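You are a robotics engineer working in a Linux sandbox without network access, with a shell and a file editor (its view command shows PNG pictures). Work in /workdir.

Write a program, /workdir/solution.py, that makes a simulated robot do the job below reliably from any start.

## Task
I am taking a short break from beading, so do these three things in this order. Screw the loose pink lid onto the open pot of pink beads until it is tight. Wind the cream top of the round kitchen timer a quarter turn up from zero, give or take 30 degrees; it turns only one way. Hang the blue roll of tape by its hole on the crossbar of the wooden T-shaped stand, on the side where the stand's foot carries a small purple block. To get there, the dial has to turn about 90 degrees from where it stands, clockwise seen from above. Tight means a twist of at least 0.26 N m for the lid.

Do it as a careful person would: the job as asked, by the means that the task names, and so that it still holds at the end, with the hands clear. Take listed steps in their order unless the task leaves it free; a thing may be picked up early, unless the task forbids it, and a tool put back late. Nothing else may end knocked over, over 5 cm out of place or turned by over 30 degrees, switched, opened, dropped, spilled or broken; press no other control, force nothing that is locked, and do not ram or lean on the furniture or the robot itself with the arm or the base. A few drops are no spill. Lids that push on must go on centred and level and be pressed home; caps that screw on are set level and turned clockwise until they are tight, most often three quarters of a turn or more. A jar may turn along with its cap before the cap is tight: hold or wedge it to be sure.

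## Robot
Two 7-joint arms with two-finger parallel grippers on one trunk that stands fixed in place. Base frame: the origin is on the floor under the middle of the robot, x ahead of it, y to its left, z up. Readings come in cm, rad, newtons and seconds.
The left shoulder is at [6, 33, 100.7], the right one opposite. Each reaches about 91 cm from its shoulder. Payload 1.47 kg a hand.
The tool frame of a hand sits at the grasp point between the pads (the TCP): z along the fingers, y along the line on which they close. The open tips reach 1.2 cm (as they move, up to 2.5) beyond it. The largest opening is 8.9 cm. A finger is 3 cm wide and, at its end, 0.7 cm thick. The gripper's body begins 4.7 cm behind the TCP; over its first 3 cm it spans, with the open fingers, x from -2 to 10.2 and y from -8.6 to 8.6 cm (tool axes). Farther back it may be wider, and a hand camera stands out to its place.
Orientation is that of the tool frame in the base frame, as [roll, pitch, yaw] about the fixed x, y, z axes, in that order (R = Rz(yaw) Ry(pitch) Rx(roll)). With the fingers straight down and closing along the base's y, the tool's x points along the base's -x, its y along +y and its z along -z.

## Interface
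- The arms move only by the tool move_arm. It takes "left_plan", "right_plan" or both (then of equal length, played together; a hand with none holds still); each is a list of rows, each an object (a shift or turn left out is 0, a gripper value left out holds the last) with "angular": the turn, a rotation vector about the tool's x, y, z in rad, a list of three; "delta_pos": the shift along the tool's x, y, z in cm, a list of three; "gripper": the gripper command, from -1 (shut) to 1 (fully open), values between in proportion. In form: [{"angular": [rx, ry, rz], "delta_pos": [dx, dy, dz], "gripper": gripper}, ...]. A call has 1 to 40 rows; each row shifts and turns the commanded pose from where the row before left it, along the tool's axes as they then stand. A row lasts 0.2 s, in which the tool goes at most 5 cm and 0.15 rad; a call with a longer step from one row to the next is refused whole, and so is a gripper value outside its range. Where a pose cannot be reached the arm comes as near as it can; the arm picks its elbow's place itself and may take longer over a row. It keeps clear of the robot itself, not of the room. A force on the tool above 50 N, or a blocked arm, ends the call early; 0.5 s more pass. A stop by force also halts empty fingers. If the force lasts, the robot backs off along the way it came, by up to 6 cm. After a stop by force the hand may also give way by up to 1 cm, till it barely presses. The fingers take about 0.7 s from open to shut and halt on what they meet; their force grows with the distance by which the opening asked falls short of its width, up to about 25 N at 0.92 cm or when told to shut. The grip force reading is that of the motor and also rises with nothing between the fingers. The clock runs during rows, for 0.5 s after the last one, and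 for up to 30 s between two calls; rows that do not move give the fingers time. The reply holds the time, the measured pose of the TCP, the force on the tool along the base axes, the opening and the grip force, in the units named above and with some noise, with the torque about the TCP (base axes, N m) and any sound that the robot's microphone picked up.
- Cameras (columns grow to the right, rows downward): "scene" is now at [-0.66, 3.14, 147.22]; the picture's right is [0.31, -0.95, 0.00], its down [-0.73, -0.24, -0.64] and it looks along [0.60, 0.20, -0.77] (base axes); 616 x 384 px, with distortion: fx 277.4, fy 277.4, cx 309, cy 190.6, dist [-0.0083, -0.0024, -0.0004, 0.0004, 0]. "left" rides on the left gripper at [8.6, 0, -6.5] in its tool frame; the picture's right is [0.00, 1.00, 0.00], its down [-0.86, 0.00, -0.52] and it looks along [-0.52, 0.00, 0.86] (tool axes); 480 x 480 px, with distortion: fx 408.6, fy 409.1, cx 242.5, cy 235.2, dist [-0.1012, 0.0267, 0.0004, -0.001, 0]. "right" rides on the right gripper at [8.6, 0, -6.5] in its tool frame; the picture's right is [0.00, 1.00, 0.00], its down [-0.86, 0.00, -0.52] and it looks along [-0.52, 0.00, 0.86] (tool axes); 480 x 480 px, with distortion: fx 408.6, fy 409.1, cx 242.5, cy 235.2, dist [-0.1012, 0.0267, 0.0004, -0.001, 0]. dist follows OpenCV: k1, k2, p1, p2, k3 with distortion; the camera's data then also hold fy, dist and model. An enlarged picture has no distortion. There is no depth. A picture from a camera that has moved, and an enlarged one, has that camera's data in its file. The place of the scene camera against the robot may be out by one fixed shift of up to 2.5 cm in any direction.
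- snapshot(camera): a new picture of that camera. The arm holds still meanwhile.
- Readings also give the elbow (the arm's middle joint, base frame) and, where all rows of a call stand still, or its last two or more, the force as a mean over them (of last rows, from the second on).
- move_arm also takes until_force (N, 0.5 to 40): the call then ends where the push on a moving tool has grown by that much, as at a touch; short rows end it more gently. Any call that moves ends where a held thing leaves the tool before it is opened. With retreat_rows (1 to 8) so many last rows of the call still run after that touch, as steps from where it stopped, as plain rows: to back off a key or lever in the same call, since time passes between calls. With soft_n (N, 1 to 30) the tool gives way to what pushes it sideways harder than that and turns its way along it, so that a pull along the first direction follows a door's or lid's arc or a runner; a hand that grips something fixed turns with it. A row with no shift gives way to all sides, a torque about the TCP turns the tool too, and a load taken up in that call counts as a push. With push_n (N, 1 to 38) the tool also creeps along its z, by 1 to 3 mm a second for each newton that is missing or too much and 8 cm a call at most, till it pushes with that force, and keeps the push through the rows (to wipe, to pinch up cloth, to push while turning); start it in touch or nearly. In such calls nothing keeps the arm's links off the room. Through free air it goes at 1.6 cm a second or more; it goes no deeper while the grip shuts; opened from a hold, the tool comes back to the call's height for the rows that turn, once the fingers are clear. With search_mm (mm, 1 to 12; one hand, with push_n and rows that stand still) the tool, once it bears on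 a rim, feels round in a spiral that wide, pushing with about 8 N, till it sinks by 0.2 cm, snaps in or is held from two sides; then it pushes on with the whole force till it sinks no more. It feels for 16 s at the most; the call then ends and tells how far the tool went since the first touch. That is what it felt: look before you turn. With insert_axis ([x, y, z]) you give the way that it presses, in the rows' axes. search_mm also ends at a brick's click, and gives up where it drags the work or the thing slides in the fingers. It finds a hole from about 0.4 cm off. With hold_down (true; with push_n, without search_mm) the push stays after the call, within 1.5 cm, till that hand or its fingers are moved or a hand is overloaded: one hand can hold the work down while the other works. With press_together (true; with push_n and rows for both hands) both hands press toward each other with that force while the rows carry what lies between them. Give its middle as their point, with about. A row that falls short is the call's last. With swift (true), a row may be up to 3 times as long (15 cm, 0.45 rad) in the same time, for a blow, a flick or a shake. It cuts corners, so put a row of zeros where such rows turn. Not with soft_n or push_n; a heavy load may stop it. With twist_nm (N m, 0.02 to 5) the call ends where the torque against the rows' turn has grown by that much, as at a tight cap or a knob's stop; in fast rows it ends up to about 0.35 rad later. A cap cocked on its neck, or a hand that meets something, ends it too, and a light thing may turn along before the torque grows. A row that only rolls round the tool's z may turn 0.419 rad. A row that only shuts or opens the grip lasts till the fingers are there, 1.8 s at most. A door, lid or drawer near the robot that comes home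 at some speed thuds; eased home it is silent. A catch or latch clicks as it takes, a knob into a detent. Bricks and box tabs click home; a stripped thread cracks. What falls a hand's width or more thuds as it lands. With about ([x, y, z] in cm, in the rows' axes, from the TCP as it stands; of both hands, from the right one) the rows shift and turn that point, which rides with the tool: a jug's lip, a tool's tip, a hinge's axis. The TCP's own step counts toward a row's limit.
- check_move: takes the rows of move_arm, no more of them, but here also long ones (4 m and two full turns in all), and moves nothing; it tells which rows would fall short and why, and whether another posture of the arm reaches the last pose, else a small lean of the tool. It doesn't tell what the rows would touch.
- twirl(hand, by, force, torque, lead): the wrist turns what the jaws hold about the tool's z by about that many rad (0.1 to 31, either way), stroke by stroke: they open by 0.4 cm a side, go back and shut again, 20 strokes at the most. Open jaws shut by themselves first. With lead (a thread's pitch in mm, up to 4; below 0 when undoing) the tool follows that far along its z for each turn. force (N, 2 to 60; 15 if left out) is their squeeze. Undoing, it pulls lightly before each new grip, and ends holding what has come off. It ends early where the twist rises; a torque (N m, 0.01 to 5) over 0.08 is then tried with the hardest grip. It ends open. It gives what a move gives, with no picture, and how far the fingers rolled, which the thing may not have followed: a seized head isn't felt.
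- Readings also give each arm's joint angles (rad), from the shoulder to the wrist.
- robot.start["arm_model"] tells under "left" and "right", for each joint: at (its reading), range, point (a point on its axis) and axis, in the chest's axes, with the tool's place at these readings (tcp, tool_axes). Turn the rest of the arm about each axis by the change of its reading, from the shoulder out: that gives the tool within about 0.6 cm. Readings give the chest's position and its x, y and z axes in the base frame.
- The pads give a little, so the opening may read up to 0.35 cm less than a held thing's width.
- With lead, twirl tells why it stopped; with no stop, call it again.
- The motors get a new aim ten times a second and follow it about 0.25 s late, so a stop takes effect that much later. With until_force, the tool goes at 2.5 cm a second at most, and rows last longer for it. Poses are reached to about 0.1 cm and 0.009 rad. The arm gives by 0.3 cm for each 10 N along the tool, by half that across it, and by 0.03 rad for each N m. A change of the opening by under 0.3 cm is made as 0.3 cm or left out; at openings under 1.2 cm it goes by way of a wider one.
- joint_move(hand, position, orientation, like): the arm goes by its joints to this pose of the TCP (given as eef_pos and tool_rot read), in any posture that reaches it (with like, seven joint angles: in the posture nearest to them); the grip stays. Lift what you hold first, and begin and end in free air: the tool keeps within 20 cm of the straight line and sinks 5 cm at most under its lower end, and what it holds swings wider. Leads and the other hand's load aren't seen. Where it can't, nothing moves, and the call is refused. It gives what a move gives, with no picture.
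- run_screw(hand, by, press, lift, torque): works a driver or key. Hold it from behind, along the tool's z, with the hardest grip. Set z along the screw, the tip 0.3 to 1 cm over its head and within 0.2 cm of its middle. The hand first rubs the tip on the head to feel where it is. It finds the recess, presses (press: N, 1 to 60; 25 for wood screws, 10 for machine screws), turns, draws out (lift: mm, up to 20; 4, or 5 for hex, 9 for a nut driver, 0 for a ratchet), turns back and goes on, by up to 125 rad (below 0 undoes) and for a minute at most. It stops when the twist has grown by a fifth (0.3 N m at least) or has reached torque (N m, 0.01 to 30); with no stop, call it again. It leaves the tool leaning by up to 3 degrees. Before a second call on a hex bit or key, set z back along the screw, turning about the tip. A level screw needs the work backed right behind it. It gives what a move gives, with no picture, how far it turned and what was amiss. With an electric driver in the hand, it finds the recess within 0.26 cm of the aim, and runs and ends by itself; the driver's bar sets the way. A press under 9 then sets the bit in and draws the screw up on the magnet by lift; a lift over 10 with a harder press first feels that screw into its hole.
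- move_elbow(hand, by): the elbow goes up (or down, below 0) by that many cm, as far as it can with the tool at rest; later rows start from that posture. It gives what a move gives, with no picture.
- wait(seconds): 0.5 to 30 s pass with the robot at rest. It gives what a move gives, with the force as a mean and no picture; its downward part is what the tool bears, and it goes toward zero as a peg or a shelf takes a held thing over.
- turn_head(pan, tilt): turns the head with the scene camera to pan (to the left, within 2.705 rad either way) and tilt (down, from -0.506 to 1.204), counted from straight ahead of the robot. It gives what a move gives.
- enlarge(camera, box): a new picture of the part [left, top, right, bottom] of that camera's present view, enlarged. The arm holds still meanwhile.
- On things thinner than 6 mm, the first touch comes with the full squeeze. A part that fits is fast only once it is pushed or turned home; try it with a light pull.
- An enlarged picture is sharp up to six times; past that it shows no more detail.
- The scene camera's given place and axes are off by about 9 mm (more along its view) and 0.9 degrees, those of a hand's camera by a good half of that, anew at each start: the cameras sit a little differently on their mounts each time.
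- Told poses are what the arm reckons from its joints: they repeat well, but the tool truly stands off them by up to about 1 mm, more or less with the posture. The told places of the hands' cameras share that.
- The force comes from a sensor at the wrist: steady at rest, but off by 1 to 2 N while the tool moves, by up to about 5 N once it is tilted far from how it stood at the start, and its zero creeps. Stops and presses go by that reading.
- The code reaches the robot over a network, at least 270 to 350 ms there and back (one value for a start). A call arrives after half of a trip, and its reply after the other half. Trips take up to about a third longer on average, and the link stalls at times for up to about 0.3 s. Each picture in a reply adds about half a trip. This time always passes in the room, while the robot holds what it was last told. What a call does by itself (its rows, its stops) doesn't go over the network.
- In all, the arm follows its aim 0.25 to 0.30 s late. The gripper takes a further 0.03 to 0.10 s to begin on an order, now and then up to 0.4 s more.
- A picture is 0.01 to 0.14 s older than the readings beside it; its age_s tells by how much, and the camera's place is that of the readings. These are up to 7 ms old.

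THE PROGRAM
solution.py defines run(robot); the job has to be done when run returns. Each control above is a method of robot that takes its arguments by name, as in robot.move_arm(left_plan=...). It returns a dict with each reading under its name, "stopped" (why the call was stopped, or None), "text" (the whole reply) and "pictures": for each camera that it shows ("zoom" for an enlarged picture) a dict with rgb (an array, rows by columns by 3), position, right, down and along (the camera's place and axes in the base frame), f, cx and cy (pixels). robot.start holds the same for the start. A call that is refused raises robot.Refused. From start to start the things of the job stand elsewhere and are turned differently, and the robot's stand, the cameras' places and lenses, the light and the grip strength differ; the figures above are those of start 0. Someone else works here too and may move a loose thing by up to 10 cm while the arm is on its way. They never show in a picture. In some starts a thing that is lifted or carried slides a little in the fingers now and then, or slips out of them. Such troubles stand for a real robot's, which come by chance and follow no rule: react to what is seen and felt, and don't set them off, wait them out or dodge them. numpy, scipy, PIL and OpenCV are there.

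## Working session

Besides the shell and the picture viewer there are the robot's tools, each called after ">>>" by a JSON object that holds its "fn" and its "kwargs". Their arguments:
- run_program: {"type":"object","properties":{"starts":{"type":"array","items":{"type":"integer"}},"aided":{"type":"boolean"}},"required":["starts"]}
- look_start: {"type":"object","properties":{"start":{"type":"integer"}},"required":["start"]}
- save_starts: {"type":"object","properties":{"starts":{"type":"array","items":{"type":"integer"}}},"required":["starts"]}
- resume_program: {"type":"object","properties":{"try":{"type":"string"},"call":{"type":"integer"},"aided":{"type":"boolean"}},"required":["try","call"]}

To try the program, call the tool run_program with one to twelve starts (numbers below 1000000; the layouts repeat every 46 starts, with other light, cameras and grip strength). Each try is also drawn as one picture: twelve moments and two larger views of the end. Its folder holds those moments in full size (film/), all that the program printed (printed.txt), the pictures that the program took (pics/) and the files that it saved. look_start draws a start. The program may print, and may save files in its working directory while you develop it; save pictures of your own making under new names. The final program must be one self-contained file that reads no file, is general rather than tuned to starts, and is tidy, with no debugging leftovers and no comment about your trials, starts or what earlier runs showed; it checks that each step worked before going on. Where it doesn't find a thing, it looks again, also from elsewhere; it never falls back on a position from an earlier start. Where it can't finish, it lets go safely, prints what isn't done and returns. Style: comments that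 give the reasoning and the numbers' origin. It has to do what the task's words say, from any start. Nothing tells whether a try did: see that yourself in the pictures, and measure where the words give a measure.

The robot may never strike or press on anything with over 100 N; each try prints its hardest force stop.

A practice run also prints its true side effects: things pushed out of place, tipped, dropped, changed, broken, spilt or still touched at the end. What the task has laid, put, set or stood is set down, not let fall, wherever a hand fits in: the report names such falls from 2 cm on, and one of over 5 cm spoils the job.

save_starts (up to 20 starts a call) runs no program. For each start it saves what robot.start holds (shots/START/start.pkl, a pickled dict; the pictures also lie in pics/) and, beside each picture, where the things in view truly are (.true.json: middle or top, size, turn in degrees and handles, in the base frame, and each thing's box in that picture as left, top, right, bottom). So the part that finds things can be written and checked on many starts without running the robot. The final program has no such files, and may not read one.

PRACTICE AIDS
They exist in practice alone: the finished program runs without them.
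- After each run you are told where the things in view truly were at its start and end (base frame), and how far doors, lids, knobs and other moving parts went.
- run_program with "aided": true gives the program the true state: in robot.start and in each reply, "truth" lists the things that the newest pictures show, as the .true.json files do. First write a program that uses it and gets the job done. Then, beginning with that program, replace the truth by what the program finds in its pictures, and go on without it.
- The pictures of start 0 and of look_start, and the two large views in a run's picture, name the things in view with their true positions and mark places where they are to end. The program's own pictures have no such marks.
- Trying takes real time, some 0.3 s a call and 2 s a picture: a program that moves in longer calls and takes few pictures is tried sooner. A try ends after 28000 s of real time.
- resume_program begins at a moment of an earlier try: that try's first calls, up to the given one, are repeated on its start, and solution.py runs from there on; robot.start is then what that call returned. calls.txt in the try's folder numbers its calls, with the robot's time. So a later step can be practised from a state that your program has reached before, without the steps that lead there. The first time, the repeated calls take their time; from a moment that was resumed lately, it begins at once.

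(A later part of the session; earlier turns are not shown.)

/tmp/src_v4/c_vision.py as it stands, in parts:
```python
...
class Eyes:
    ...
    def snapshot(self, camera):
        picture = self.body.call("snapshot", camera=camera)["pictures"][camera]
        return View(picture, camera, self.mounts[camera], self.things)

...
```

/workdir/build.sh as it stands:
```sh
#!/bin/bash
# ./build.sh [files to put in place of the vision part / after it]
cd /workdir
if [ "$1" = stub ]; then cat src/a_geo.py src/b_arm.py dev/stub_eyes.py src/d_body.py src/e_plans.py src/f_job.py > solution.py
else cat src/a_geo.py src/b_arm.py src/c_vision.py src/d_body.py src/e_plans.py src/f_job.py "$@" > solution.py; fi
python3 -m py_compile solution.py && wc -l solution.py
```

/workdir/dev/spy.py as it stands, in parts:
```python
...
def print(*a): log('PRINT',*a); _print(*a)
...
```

View /workdir/runs/056_start522/film.png

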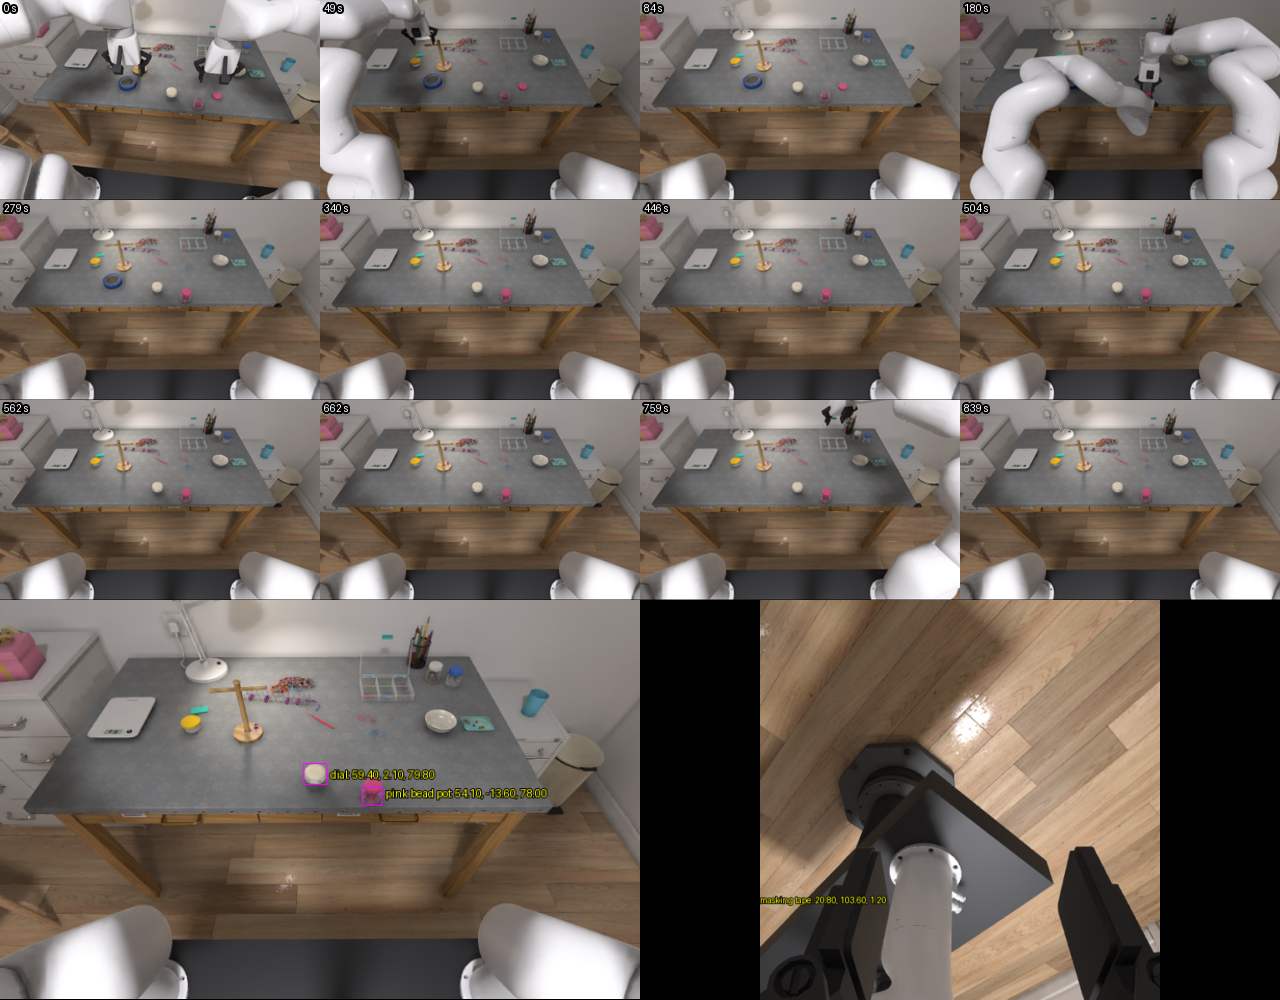

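```bash
cd /workdir; awk '$2>270 && $2<345' runs/056_start522/calls.txt; ls runs/056_start522/pics | awk 'NR>0' | head -150 | tr '\n' ' '; grep -n "def pick_tape" -A150 src/f_job.py
```

```text
153 272.9 s move_arm
154 274.6 s move_arm
155 274.9 s snapshot
156 277.6 s joint_move
157 279.3 s joint_move
158 279.7 s snapshot
159 280.2 s enlarge
160 280.8 s snapshot
161 281.7 s enlarge
162 282.5 s enlarge
163 283.2 s enlarge
164 284.1 s enlarge
165 286.3 s move_arm
166 288.6 s joint_move
167 289.0 s snapshot
168 290.8 s move_arm
169 297.0 s joint_move
170 299.7 s joint_move
171 302.3 s joint_move
172 304.4 s joint_move
173 304.8 s snapshot
174 306.5 s move_arm
175 306.9 s snapshot
176 311.2 s move_arm
177 312.3 s move_arm
178 313.8 s move_arm
179 319.3 s move_arm
180 319.6 s snapshot
181 320.4 s snapshot
182 321.0 s enlarge
183 322.3 s move_arm
184 326.2 s move_arm
185 328.3 s move_arm
186 330.4 s move_arm
187 333.0 s move_arm
188 334.9 s joint_move
189 336.7 s joint_move
190 338.8 s joint_move
191 339.1 s snapshot
192 339.6 s enlarge
193 340.3 s snapshot
194 340.8 s enlarge
195 341.4 s snapshot
196 342.4 s enlarge
197 343.3 s enlarge
198 344.0 s enlarge
000_left.json 000_left.png 000_right.json 000_right.png 000_scene.json 000_scene.png 010_scene.json 010_scene.png 011_zoom.json 011_zoom.png 012_zoom.json 012_zoom.png 013_zoom.json 013_zoom.png 014_zoom.json 014_zoom.png 015_zoom.json 015_zoom.png 016_zoom.json 016_zoom.png 019_right.json 019_right.png 021_right.json 021_right.png 023_right.json 023_right.png 026_right.json 026_right.png 028_right.json 028_right.png 031_right.json 031_right.png 037_left.json 037_left.png 039_left.json 039_left.png 041_left.json 041_left.png 044_left.json 044_left.png 046_left.json 046_left.png 049_left.json 049_left.png 053_scene.json 053_scene.png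 054_zoom.json 054_zoom.png 055_zoom.json 055_zoom.png 056_zoom.json 056_zoom.png 057_scene.json 057_scene.png 058_zoom.json 058_zoom.png 059_zoom.json 059_zoom.png 060_zoom.json 060_zoom.png 061_zoom.json 061_zoom.png 062_zoom.json 062_zoom.png 063_scene.json 063_scene.png 064_zoom.json 064_zoom.png 065_zoom.json 065_zoom.png 066_zoom.json 066_zoom.png 067_zoom.json 067_zoom.png 068_scene.json 068_scene.png 069_zoom.json 069_zoom.png 070_zoom.json 070_zoom.png 071_zoom.json 071_zoom.png 072_zoom.json 072_zoom.png 073_zoom.json 073_zoom.png 077_right.json 077_right.png 081_right.json 081_right.png 082_right.json 082_right.png 087_right.json 087_right.png 100_right.json 100_right.png 101_right.json 101_right.png 110_left.json 110_left.png 117_right.json 117_right.png 149_right.json 149_right.png 157_scene.json 157_scene.png 158_zoom.json 158_zoom.png 159_zoom.json 159_zoom.png 160_zoom.json 160_zoom.png 161_zoom.json 161_zoom.png 165_left.json 165_left.png 182_left.json 182_left.png 186_scene.json 186_scene.png 187_zoom.json 187_zoom.png 188_scene.json 188_scene.png 189_zoom.json 189_zoom.png 190_zoom.json 190_zoom.png 191_zoom.json 191_zoom.png 192_zoom.json 192_zoom.png 195_left.json 195_left.png 202_left.json 202_left.png 204_left.json 204_left.png 210_left.json 210_left.png 211_scene.json 211_scene.png 212_zoom.json 212_zoom.png 222_scene.json 222_scene.png 223_zoom.json 223_zoom.png 224_scene.json 224_scene.png 498:    def pick_tape(self):
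499-        """Take the tape to the end of the bar; gives the plan by which that was done."""
500-        body, arm = self.body, self.arms["left"]
501-        body.grip("left", PICK_GAP)
502-        for _ in range(3):
503-            room = self.room("left").without("tape")
504-            plan = plan_tape(arm, self.things["tape"], room)
505-            body.travel("left", plan.posture, self.room("left"))
506-            if self.look("left", "tape") < 2.0 and plan.works(arm, body.joints("left"),
507-                                                              self.things["tape"], room):
508-                body.move("left", backed(self.things["tape"] @ plan.pick, 6.0))
509-                if self.look("left", "tape") < 1.0:
510-                    break
511-                body.move("left", raised(body.pose("left"), 5.0))
512-        else:
513-            raise Unfinished("the tape does not stay in its place")
514-        tape = self.things["tape"]
515-        body.reach("left", tape @ plan.pick)
516-        body.grasp("left", WALL_GAP + 0.1, "tape")
517-        del self.things["tape"]
518-        self.way_back["left"] = [*plan.carrying(tape)[::-1], raised(tape @ plan.pick, 2.0)]
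519-        body.move("left", *plan.carrying(tape), step=2.5)
520-        return plan
521-
522-    def put_tape_on_bar(self, plan):
523-        """Thread the tape on as it now lies in the hand, and onto the bar as that now stands."""
524-        body, held = self.body, self.body.pose("left")
525-        grasp = inverse(self.eyes.tape_in_hand(held @ inverse(plan.grasp))) @ held
526-        sighting = self.eyes.stand_moved(self.things["stand"])
527-        if sighting:
528-            self.note("stand", sighting)
529-        before, threaded, lowered, drawn, away = final_hanging(
530-            self.arms["left"], body.joints("left"), grasp, self.room("left"))
531-        self.way_back["left"][:0] = [threaded, before]
532-        body.move("left", before, within=0.3)
533-        try:
534-            body.move("left", threaded, step=1.0, until_force=4)
535-            body.follow("left", [raised(lowered, -0.5)], step=0.5, until_force=2.5)
536-        except Slipped:
537-            pass        # it may well hang now, so the fingers have to leave it just as carefully
538-        del self.way_back["left"]
539-        rest = shift(origin(body.pose("left")) - origin(lowered) + 0.15 * UP)
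540-        body.grip("left", RELEASE_GAP)
541-        body.move("left", rest @ drawn, rest @ away, step=1.5)
542-
543-    def hang_tape(self):
544-        """Hang the tape up, unless a failed try has left it hanging, and look that it hangs."""
545-        self.park("left", "right")
546-        if self.eyes.tape_hangs(self.things["stand"]):
547-            return
548-        if self.dial() < 86 * DEG:       # after failed tries; this one may take another 10 degrees
549-            self.wind_timer()
550-        self.survey("stand", "tape")
551-        self.inspect_stand()
552-        self.put_tape_on_bar(self.pick_tape())
553-        self.things["hung tape"] = self.things["stand"] @ shift(vec(HANG_AT, 0, 0))
554-        self.park("left")
555-        del self.things["hung tape"]
556-        if not self.eyes.tape_hangs(self.things["stand"]):
557-            raise Unfinished("the tape is not on the bar")
558-
559-    # ----- all of it
560-
561-    def attempt(self, step, what, may_begin=True):
562-        """Try a step, from a fresh look each time; gives whether it was done."""
563-        for _ in range(8 if may_begin else 0):
564-            try:
565-                step()
566-                return True
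567-            except (Unfinished, ValueError) as trouble:    # or a fit had nothing to work on
568-                print(f"While trying to {what}: {trouble}.")
569-            try:
570-                self.let_go()
571-            except Unfinished as trouble:
572-                print(f"While letting go: {trouble}.")
573-        self.undone.append(what)
574-        return False
575-
576-
577-def run(robot):
578-    job = Job(robot)
579-    job.attempt(job.leave_start, "clear the view")
580-    ready = job.attempt(job.get_ready, "find the things")
581-    # The order is part of the job, so each of its three steps waits for the one before.
582-    closed = job.attempt(job.close_pot, "screw the lid tight", ready)
583-    job.attempt(job.return_pot, "put the pot back")
584-    wound = job.attempt(job.wind_timer, "wind the timer", closed)
585-    job.attempt(job.hang_tape, "hang up the tape", wound)
586-    job.attempt(partial(job.park, "right", "left"), "clear the hands")
587-    print("Not done: " + ", ".join(job.undone) + "." if job.undone else "All is done.")
```

```bash
cd /workdir/runs/056_start522/pics; python3 -c "
from PIL import Image
ims=[Image.open(f).convert('RGB') for f in ['202_left.png','204_left.png','210_left.png','211_scene.png','212_zoom.png','223_zoom.png']]
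W=Image.new('RGB',(1500,1000))
for i,im in enumerate(ims):
    s=500/max(im.size); im=im.resize((int(im.width*s),int(im.height*s)))
    W.paste(im,((i%3)*500,(i//3)*500))
W.save('/tmp/v522.png')
"; cd /workdir
```

```text
(no output)
```

View /tmp/v522.png

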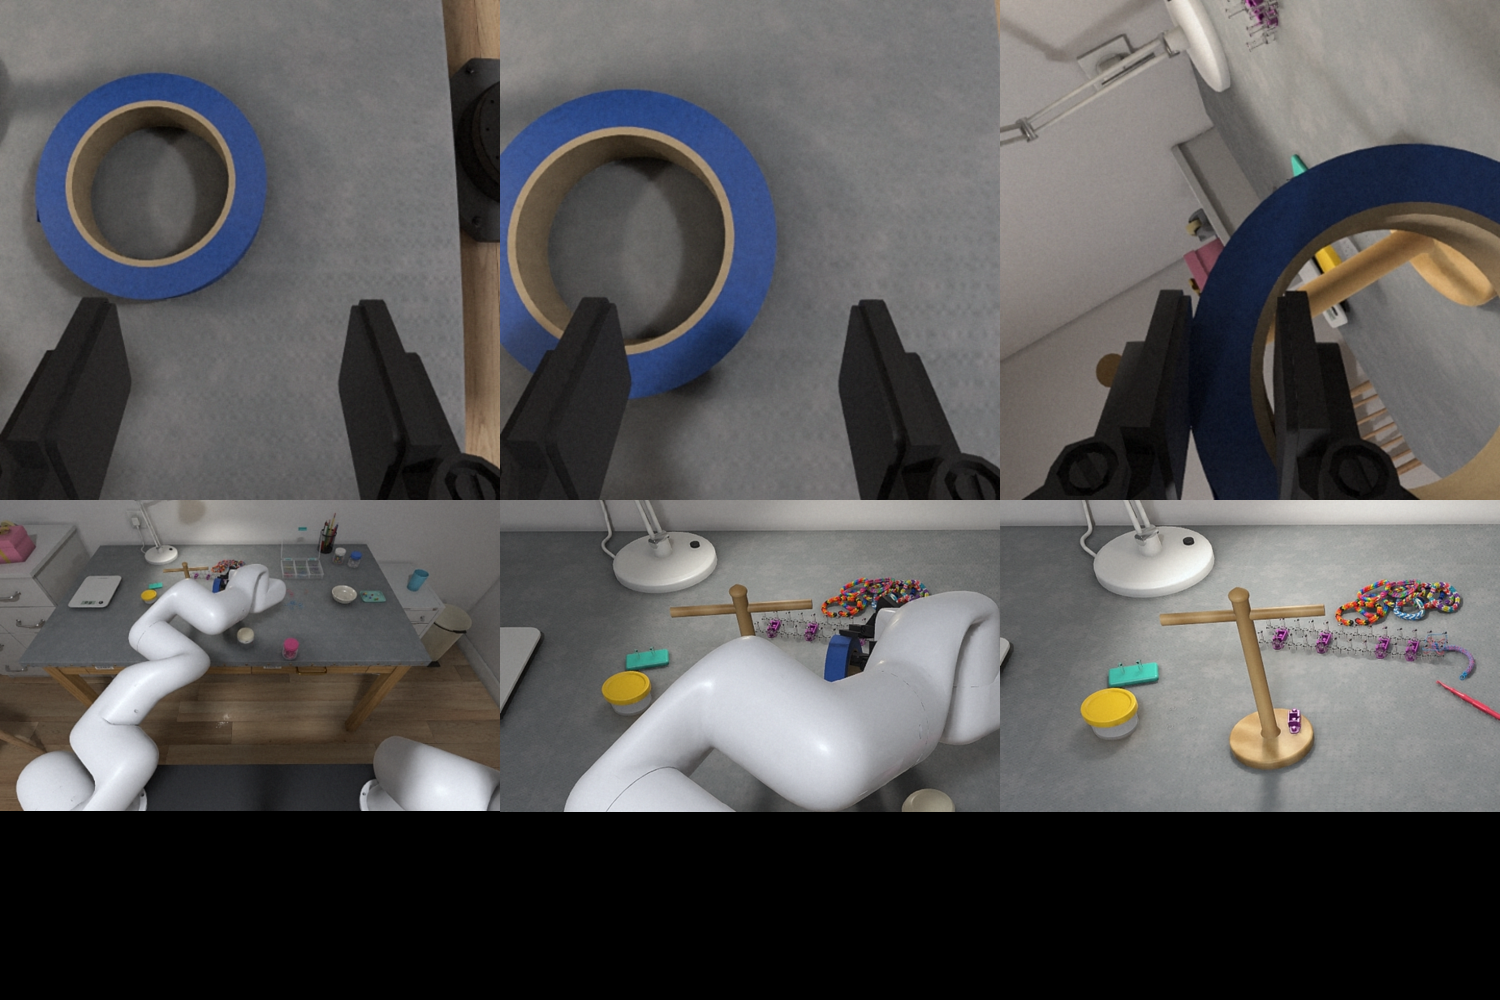

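```bash
cd /workdir
cat > solution.py <<'EOF'
def run(robot):
    s = robot.start
    print(s.get("stopped"))
    for k in ("time_s", "left_eef_pos", "left_tool_rot", "left_ft_force", "left_torque", "left_finger_gap", "left_grasp_force"):
        print(k, s.get(k))
    print([l for l in s.get("text", "").splitlines() if not l.startswith(("left_", "right_"))])
    r = robot.snapshot(camera="left")
    print(r.get("truth"))
    r = robot.snapshot(camera="scene")
    print([t for t in r.get("truth", []) if "tape" in str(t) or "stand" in str(t)])
EOF
grep -n "class Slipped" -B3 -A5 src/*.py; grep -n "Slipped" src/*.py
```

```text
src/d_body.py-2-
src/d_body.py-3-# --------------------------------------------------------------------------- moving
src/d_body.py-4-
src/d_body.py:5:class Slipped(Unfinished):
src/d_body.py-6-    """The held thing has left the hand."""
src/d_body.py-7-
src/d_body.py-8-
src/d_body.py-9-class Body:
src/d_body.py-10-    """The robot's controls, with its latest readings."""
src/d_body.py:5:class Slipped(Unfinished):
src/d_body.py:55:                raise Slipped("it slipped from the fingers")
src/f_job.py:299:        except Slipped:
src/f_job.py:536:        except Slipped:
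```

>>> {"fn": "resume_program", "kwargs": {"try": "056_start522", "call": 184, "aided": true}}

```text
start 522: the program ran to its end; ended at 327 s after 2 calls; force stops 0; side effects: masking tape is still touched; picture: runs/057_start522/film.png
truly, at the start (base frame, cm): pink bead pot middle [54.4, -13.3, 78.0], turned -159.0 degrees; dial middle [59.7, 1.9, 79.8], turned to 0.0 degrees (shut 0.0, open 355.0); masking tape middle [67.3, 29.9, 76.2], turned 109.0 degrees; stand's bar top [82.5, 20.0, 92.8], turned -84.0 degrees; kitchen timer middle [59.7, 1.9, 76.7], turned -44.0 degrees; lid middle [63.0, -25.0, 75.6], turned -90.0 degrees
truly, at the end (base frame, cm): pink bead pot middle [54.1, -13.6, 78.0], turned -163.0 degrees; dial middle [59.5, 2.3, 79.8], turned to 94.4 degrees (shut 0.0, open 355.0); masking tape middle [77.8, 20.4, 83.9], turned 173.0 degrees; stand's bar top [82.5, 20.0, 92.8], turned -84.0 degrees; bracelet stand middle [82.0, 25.0, 85.1], turned -84.0 degrees; loom base middle [83.9, 22.3, 76.8], turned -84.0 degrees; C-clip middle [89.8, 36.2, 75.1], turned -78.0 degrees; peg loom middle [101.0, 16.7, 76.1], turned 81.0 degrees; kitchen timer middle [59.5, 2.3, 76.7], turned -46.0 degrees; lid middle [85.0, 44.5, 77.8], turned -90.0 degrees; clip tub middle [85.0, 44.5, 76.5], turned -90.0 degrees; pocket loom middle [94.5, 44.5, 76.1], turned -76.0 degrees; band drawer middle [69.2, 43.0, 65.1], slid to 0.0 (shut 0.0, open 28.0); pastel loom bracelet middle [111.0, 5.0, 76.0]; lid middle [54.1, -13.6, 80.8], turned 7.0 degrees
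truly, parts that move: dial turns from 0 (shut) to 355 (open) degrees: 0 at the start, 0 to 102.2 on the way, 94.4 at the end; tool drawer slides from 0 (shut) to 280 (open) mm: 0 at the start, 0 to 0 on the way, 0 at the end; band drawer slides from 0 (shut) to 280 (open) mm: 0 at the start, 0 to 0 on the way, 0 at the end
}, {'name': 'dial', 'centre': [59.5, 2.3, 79.8], 'moves': 'turns', 'axis': [0.0, 0.0, -1.0], 'pivot': [59.5, 2.3, 78.9], 'now': 94.5, 'shut_open': [0.0, 355.0]}, {'name': 'masking tape', 'centre': [77.9, 20.4, 83.9], 'size': [11.2, 11.2, 2.5], 'yaw': 173.0, 'tilt': 89, 'foot_top_z': [78.1, 89.8]}, {'name': "stand's bar", 'top': [82.5, 20.0, 92.8], 'size': [6.0, 1.2], 'yaw': -84.0}, {'name': 'bracelet stand', 'centre': [82.0, 25.0, 85.1], 'size': [17.0, 10.0, 20.3], 'yaw': -84.0, 'tilt': 0, 'foot_top_z': [75.0, 95.3]}, {'name': 'loom base', 'centre': [83.9, 22.3, 76.8], 'size': [1.4, 4.3, 0.9], 'yaw': -84.0, 'tilt': 0, 'foot_top_z': [76.3, 77.2]}, {'name': 'loom hook', 'centre': [88.8, 0.8, 75.3], 'size': [12.8, 0.8, 0.7], 'yaw': 48.0, 'tilt': 0, 'foot_top_z': [75.0, 75.7]}, {'name': 'C-clip', 'centre': [89.8, 36.2, 75.1], 'size': [1.1, 0.7, 0.2], 'yaw': -78.0, 'tilt': 0, 'foot_top_z': [75.0, 75.2]}, {'name': 'peg loom', 'centre': [101.0, 16.7, 76.1], 'size': [24.7, 4.3, 2.3], 'yaw': 81.0, 'tilt': 0, 'foot_top_z': [75.0, 77.3]}, {'name': 'blue band on the pegs', 'centre': [99.5, 5.9, 76.7], 'corners': [[101.5, 6.8, 76.4], [97.7, 7.3, 76.8], [97.7, 4.8, 76.8], [101.1, 4.4, 76.7]], 'top_z': 76.8}, {'name': 'pink band woven into the fishtail', 'centre': [99.5, 5.9, 76.1], 'corners': [[101.5, 6.8, 76.1], [97.7, 7.1, 76.2], [97.6, 5.0, 76.2], [101.2, 4.4, 76.0]], 'top_z': 76.2}, {'name': 'kitchen timer', 'centre': [59.5, 2.3, 76.7], 'size': [6.2, 6.2, 3.4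], 'yaw': -46.0, 'tilt': 0, 'foot_top_z': [75.0, 78.4]}, {'name': 'unfinished fishtail bracelet', 'centre': [98.4, 2.9, 75.4], 'corners': [[100.1, 3.3, 75.4], [99.4, 5.9, 76.3], [94.6, 1.9, 75.3], [96.7, 1.1, 75.3]], 'top_z': 76.3}, {'name': 'lid', 'centre': [85.0, 44.5, 77.8], 'size': [6.6, 6.6, 1.0], 'yaw': -90.0, 'tilt': 0, 'foot_top_z': [77.3, 78.3]}, {'name': 'clip tub', 'centre': [85.0, 44.5, 76.5], 'size': [5.8, 5.8, 2.9], 'yaw': -90.0, 'tilt': 0, 'foot_top_z': [75.0, 77.9]}, {'name': 'flame loom bracelet', 'centre': [107.8, 16.6, 75.6], 'corners': [[108.7, 13.9, 76.1], [108.6, 19.4, 75.4], [106.5, 18.9, 75.3], [106.7, 14.2, 75.7]], 'top_z': 76.1}]
[{'name': 'masking tape', 'centre': [77.8, 20.4, 83.9], 'size': [11.2, 11.2, 2.5], 'yaw': 173.0, 'tilt': 89, 'foot_top_z': [78.1, 89.8]}, {'name': "stand's bar", 'top': [82.5, 20.0, 92.8], 'size': [6.0, 1.2], 'yaw': -84.0}, {'name': 'bracelet stand', 'centre': [82.0, 25.0, 85.1], 'size': [17.0, 10.0, 20.3], 'yaw': -84.0, 'tilt': 0, 'foot_top_z': [75.0, 95.3]}]
```

```bash
cd /workdir; head -c 1500 runs/057_start522/printed.txt; echo; sed -n 1,140p src/d_body.py
```

```text
None
time_s 326.2
left_eef_pos [79.17, 18.2, 88.21]
left_tool_rot [-1.909, 0.403, -0.871]
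left_ft_force [0.3, 0.8, -1.5]
left_torque [0.01, -0.07, -0.01]
left_finger_gap 2.16
left_grasp_force 26.6
['time_s: 326.2', "left joints allow a turn about the tool's z of: [3.142, -3.84]", 'chest position: [-0.01, 0.0, 100.7]', 'chest axes: [[1.0, 0.0, 0.0], [0.0, 1.0, 0.0], [0.0, 0.0, 1.0]]', 'head pan, tilt: [-0.002, 0.902]']
[{'name': 'pink bead pot', 'centre': [54.1, -13.6, 78.0], 'size': [5.2, 5.2, 6.0], 'yaw': -163.0, 'tilt': 0, 'foot_top_z': [75.0, 81.0]}, {'name': 'dial', 'centre': [59.5, 2.3, 79.8], 'moves': 'turns', 'axis': [0.0, 0.0, -1.0], 'pivot': [59.5, 2.3, 78.9], 'now': 94.5, 'shut_open': [0.0, 355.0]}, {'name': 'masking tape', 'centre': [77.9, 20.4, 83.9], 'size': [11.2, 11.2, 2.5], 'yaw': 173.0, 'tilt': 89, 'foot_top_z': [78.1, 89.8]}, {'name': "stand's bar", 'top': [82.5, 20.0, 92.8], 'size': [6.0, 1.2], 'yaw': -84.0}, {'name': 'bracelet stand', 'centre': [82.0, 25.0, 85.1], 'size': [17.0, 10.0, 20.3], 'yaw': -84.0, 'tilt': 0, 'foot_top_z': [75.0, 95.3]}, {'name': 'loom base', 'centre': [83.9, 22.3, 76.8], 'size': [1.4, 4.3, 0.9], 'yaw': -84.0, 'tilt': 0, 'foot_top_z': [76.3, 77.2]}, {'name': 'loom hook', 'centre': [88.8, 0.8, 75.3], 'size': [12.8, 0.8, 0.7], 'yaw': 48.0, 'tilt': 0, 'foot_top_z': [75.0, 75.7]}, {'name': 'C-clip', 'centre': [89.8, 36.2, 75.1], 'size': [1.1, 0.7, 0.2], 'yaw': -78.0, 'tilt': 0, 'foot_top_z': [75.0, 75.2]}, {'name': 'peg loom', 'centre':


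# --------------------------------------------------------------------------- moving

class Slipped(Unfinished):
    """The held thing has left the hand."""


class Body:
    """The robot's controls, with its latest readings."""

    def __init__(self, robot):
        self.robot = robot
        self.state = robot.start
        self.arms = {side: Arm(robot.start, side) for side in ("left", "right")}
        self.shut = {"left": False, "right": False}

    def call(self, control, **arguments):
        try:
            reply = getattr(self.robot, control)(**arguments)
        except self.robot.Refused as refusal:
            raise Unfinished(f"{control} was refused: {refusal}") from refusal
        if "left_eef_pos" in reply:
            self.state = reply
        return reply

    def pose(self, side):
        angles = Rotation.from_euler("xyz", self.state[side + "_tool_rot"])
        return shift(self.state[side + "_eef_pos"]) @ turn(angles.as_rotvec())

    def joints(self, side):
        return np.array(self.state[side + "_joint angles"])

    def gap(self, side):
        return self.state[side + "_finger_gap"]

    def force(self, side):
        return np.array(self.state[side + "_ft_force"])

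    def twist(self, side, centre):
        """The torque on the tool about the vertical through centre, in N m."""
        lever = (origin(self.pose(side)) - centre) / 100
        return self.state[side + "_torque"][2] + np.cross(lever, self.force(side))[2]

    def bulk(self, side):
        centres, radii = self.arms[side].balls(self.joints(side)[None], hand_balls(self.gap(side)))
        return centres[0], radii

    def rows(self, side, rows, **stops):
        """Run rows; gives the reason if they were stopped."""
        for first in range(0, len(rows), 40):
            stopped = self.call("move_arm", **{side + "_plan": rows[first:first + 40]},
                                **stops)["stopped"]
            if stopped and "left the tool" in stopped:
                raise Slipped("it slipped from the fingers")
            if stopped:
                return stopped
        return None

    def follow(self, side, waypoints, step=4.0, angle=0.14, rest=0, **stops):
        """Go straight from waypoint to waypoint, by at most step and angle in each row (the robot
        allows 5 cm and 0.15 rad), and then stand still for rest rows, which steadies the force."""
        poses = [self.pose(side)]
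        for goal in waypoints:
            start, count = poses[-1], steps_needed(poses[-1], goal, step, angle)
            poses += [between(start, goal, k / count) for k in range(1, count + 1)]
        steps = [inverse(A) @ B for A, B in zip(poses, poses[1:])]
        rows = [{"delta_pos": origin(T).tolist(), "angular": rotvec_of(T).tolist()} for T in steps]
        return self.rows(side, rows + [{}] * rest, **stops)

    def move(self, side, *waypoints, within=0.5, **how):
        """Follow the waypoints and make sure of ending within so many cm of the last."""
        for _ in range(3):
            stopped = self.follow(side, waypoints, **how)
            if stopped:
                raise Unfinished(f"the {side} hand met something on its way")
            miss = inverse(self.pose(side)) @ waypoints[-1]
            if length(origin(miss)) < within and length(rotvec_of(miss)) < 0.04:
                return
            waypoints = waypoints[-1:]
        if length(origin(miss)) > 0.5 or length(rotvec_of(miss)) > 0.06:
            raise Unfinished(f"the {side} hand fell short of its goal")

    def reach(self, side, *waypoints, within=0.15):
        """Move in among things, slowly, stopping at 7 N: thrice the sensor's noise in motion."""
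        self.move(side, *waypoints, within=within, step=1.5, until_force=7)

    def set_down(self, side, depth):
        """Go down gently by up to depth; gives whether a touch ended that."""
        return bool(self.follow(side, [raised(self.pose(side), -depth)], step=0.2, until_force=3))

    def holds(self, side):
        return self.shut[side] and self.gap(side) > 0.8

    def grip(self, side, gap):
        self.shut[side] = gap == 0.0
        self.rows(side, [{"gripper": 2 * gap / FULL_GAP - 1}])

    def grasp(self, side, width, name):
        """Shut the hand on something that wide.  The pads give by up to 0.35 cm."""
        self.grip(side, 0.0)
        if not width - 0.45 < self.gap(side) < width + 0.35:
            raise Unfinished(f"the fingers shut at {self.gap(side):.1f} cm, not on the {name}")

    def travel(self, side, goal, room):
        """Take the empty hand to the posture goal, by its joints."""
        arm, q = self.arms[side], self.joints(side)
        for corner in joint_path(arm, q, goal, room, hand_balls(self.gap(side))):
            # Pieces of 0.9 rad, more at the wrist, keep the tool within the 20 cm of its line
            # that joint_move allows, and the arm on the path that was checked.
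            swing = np.abs(corner - q) / (0.9, 0.9, 0.9, 0.9, 1.2, 1.2, 2.0)
            pieces = math.ceil(swing.max() - 0.02)
            for k in range(1, pieces + 1):
                like = q + (corner - q) * k / pieces
                T = arm.pose(like[None])[0]
                angles = Rotation.from_matrix(T[:3, :3]).as_euler("xyz")
                if self.call("joint_move", hand=side, position=origin(T).tolist(),
                             orientation=angles.tolist(), like=like.tolist())["stopped"]:
                    raise Unfinished(f"the {side} arm met something on its way")
            q = corner
```

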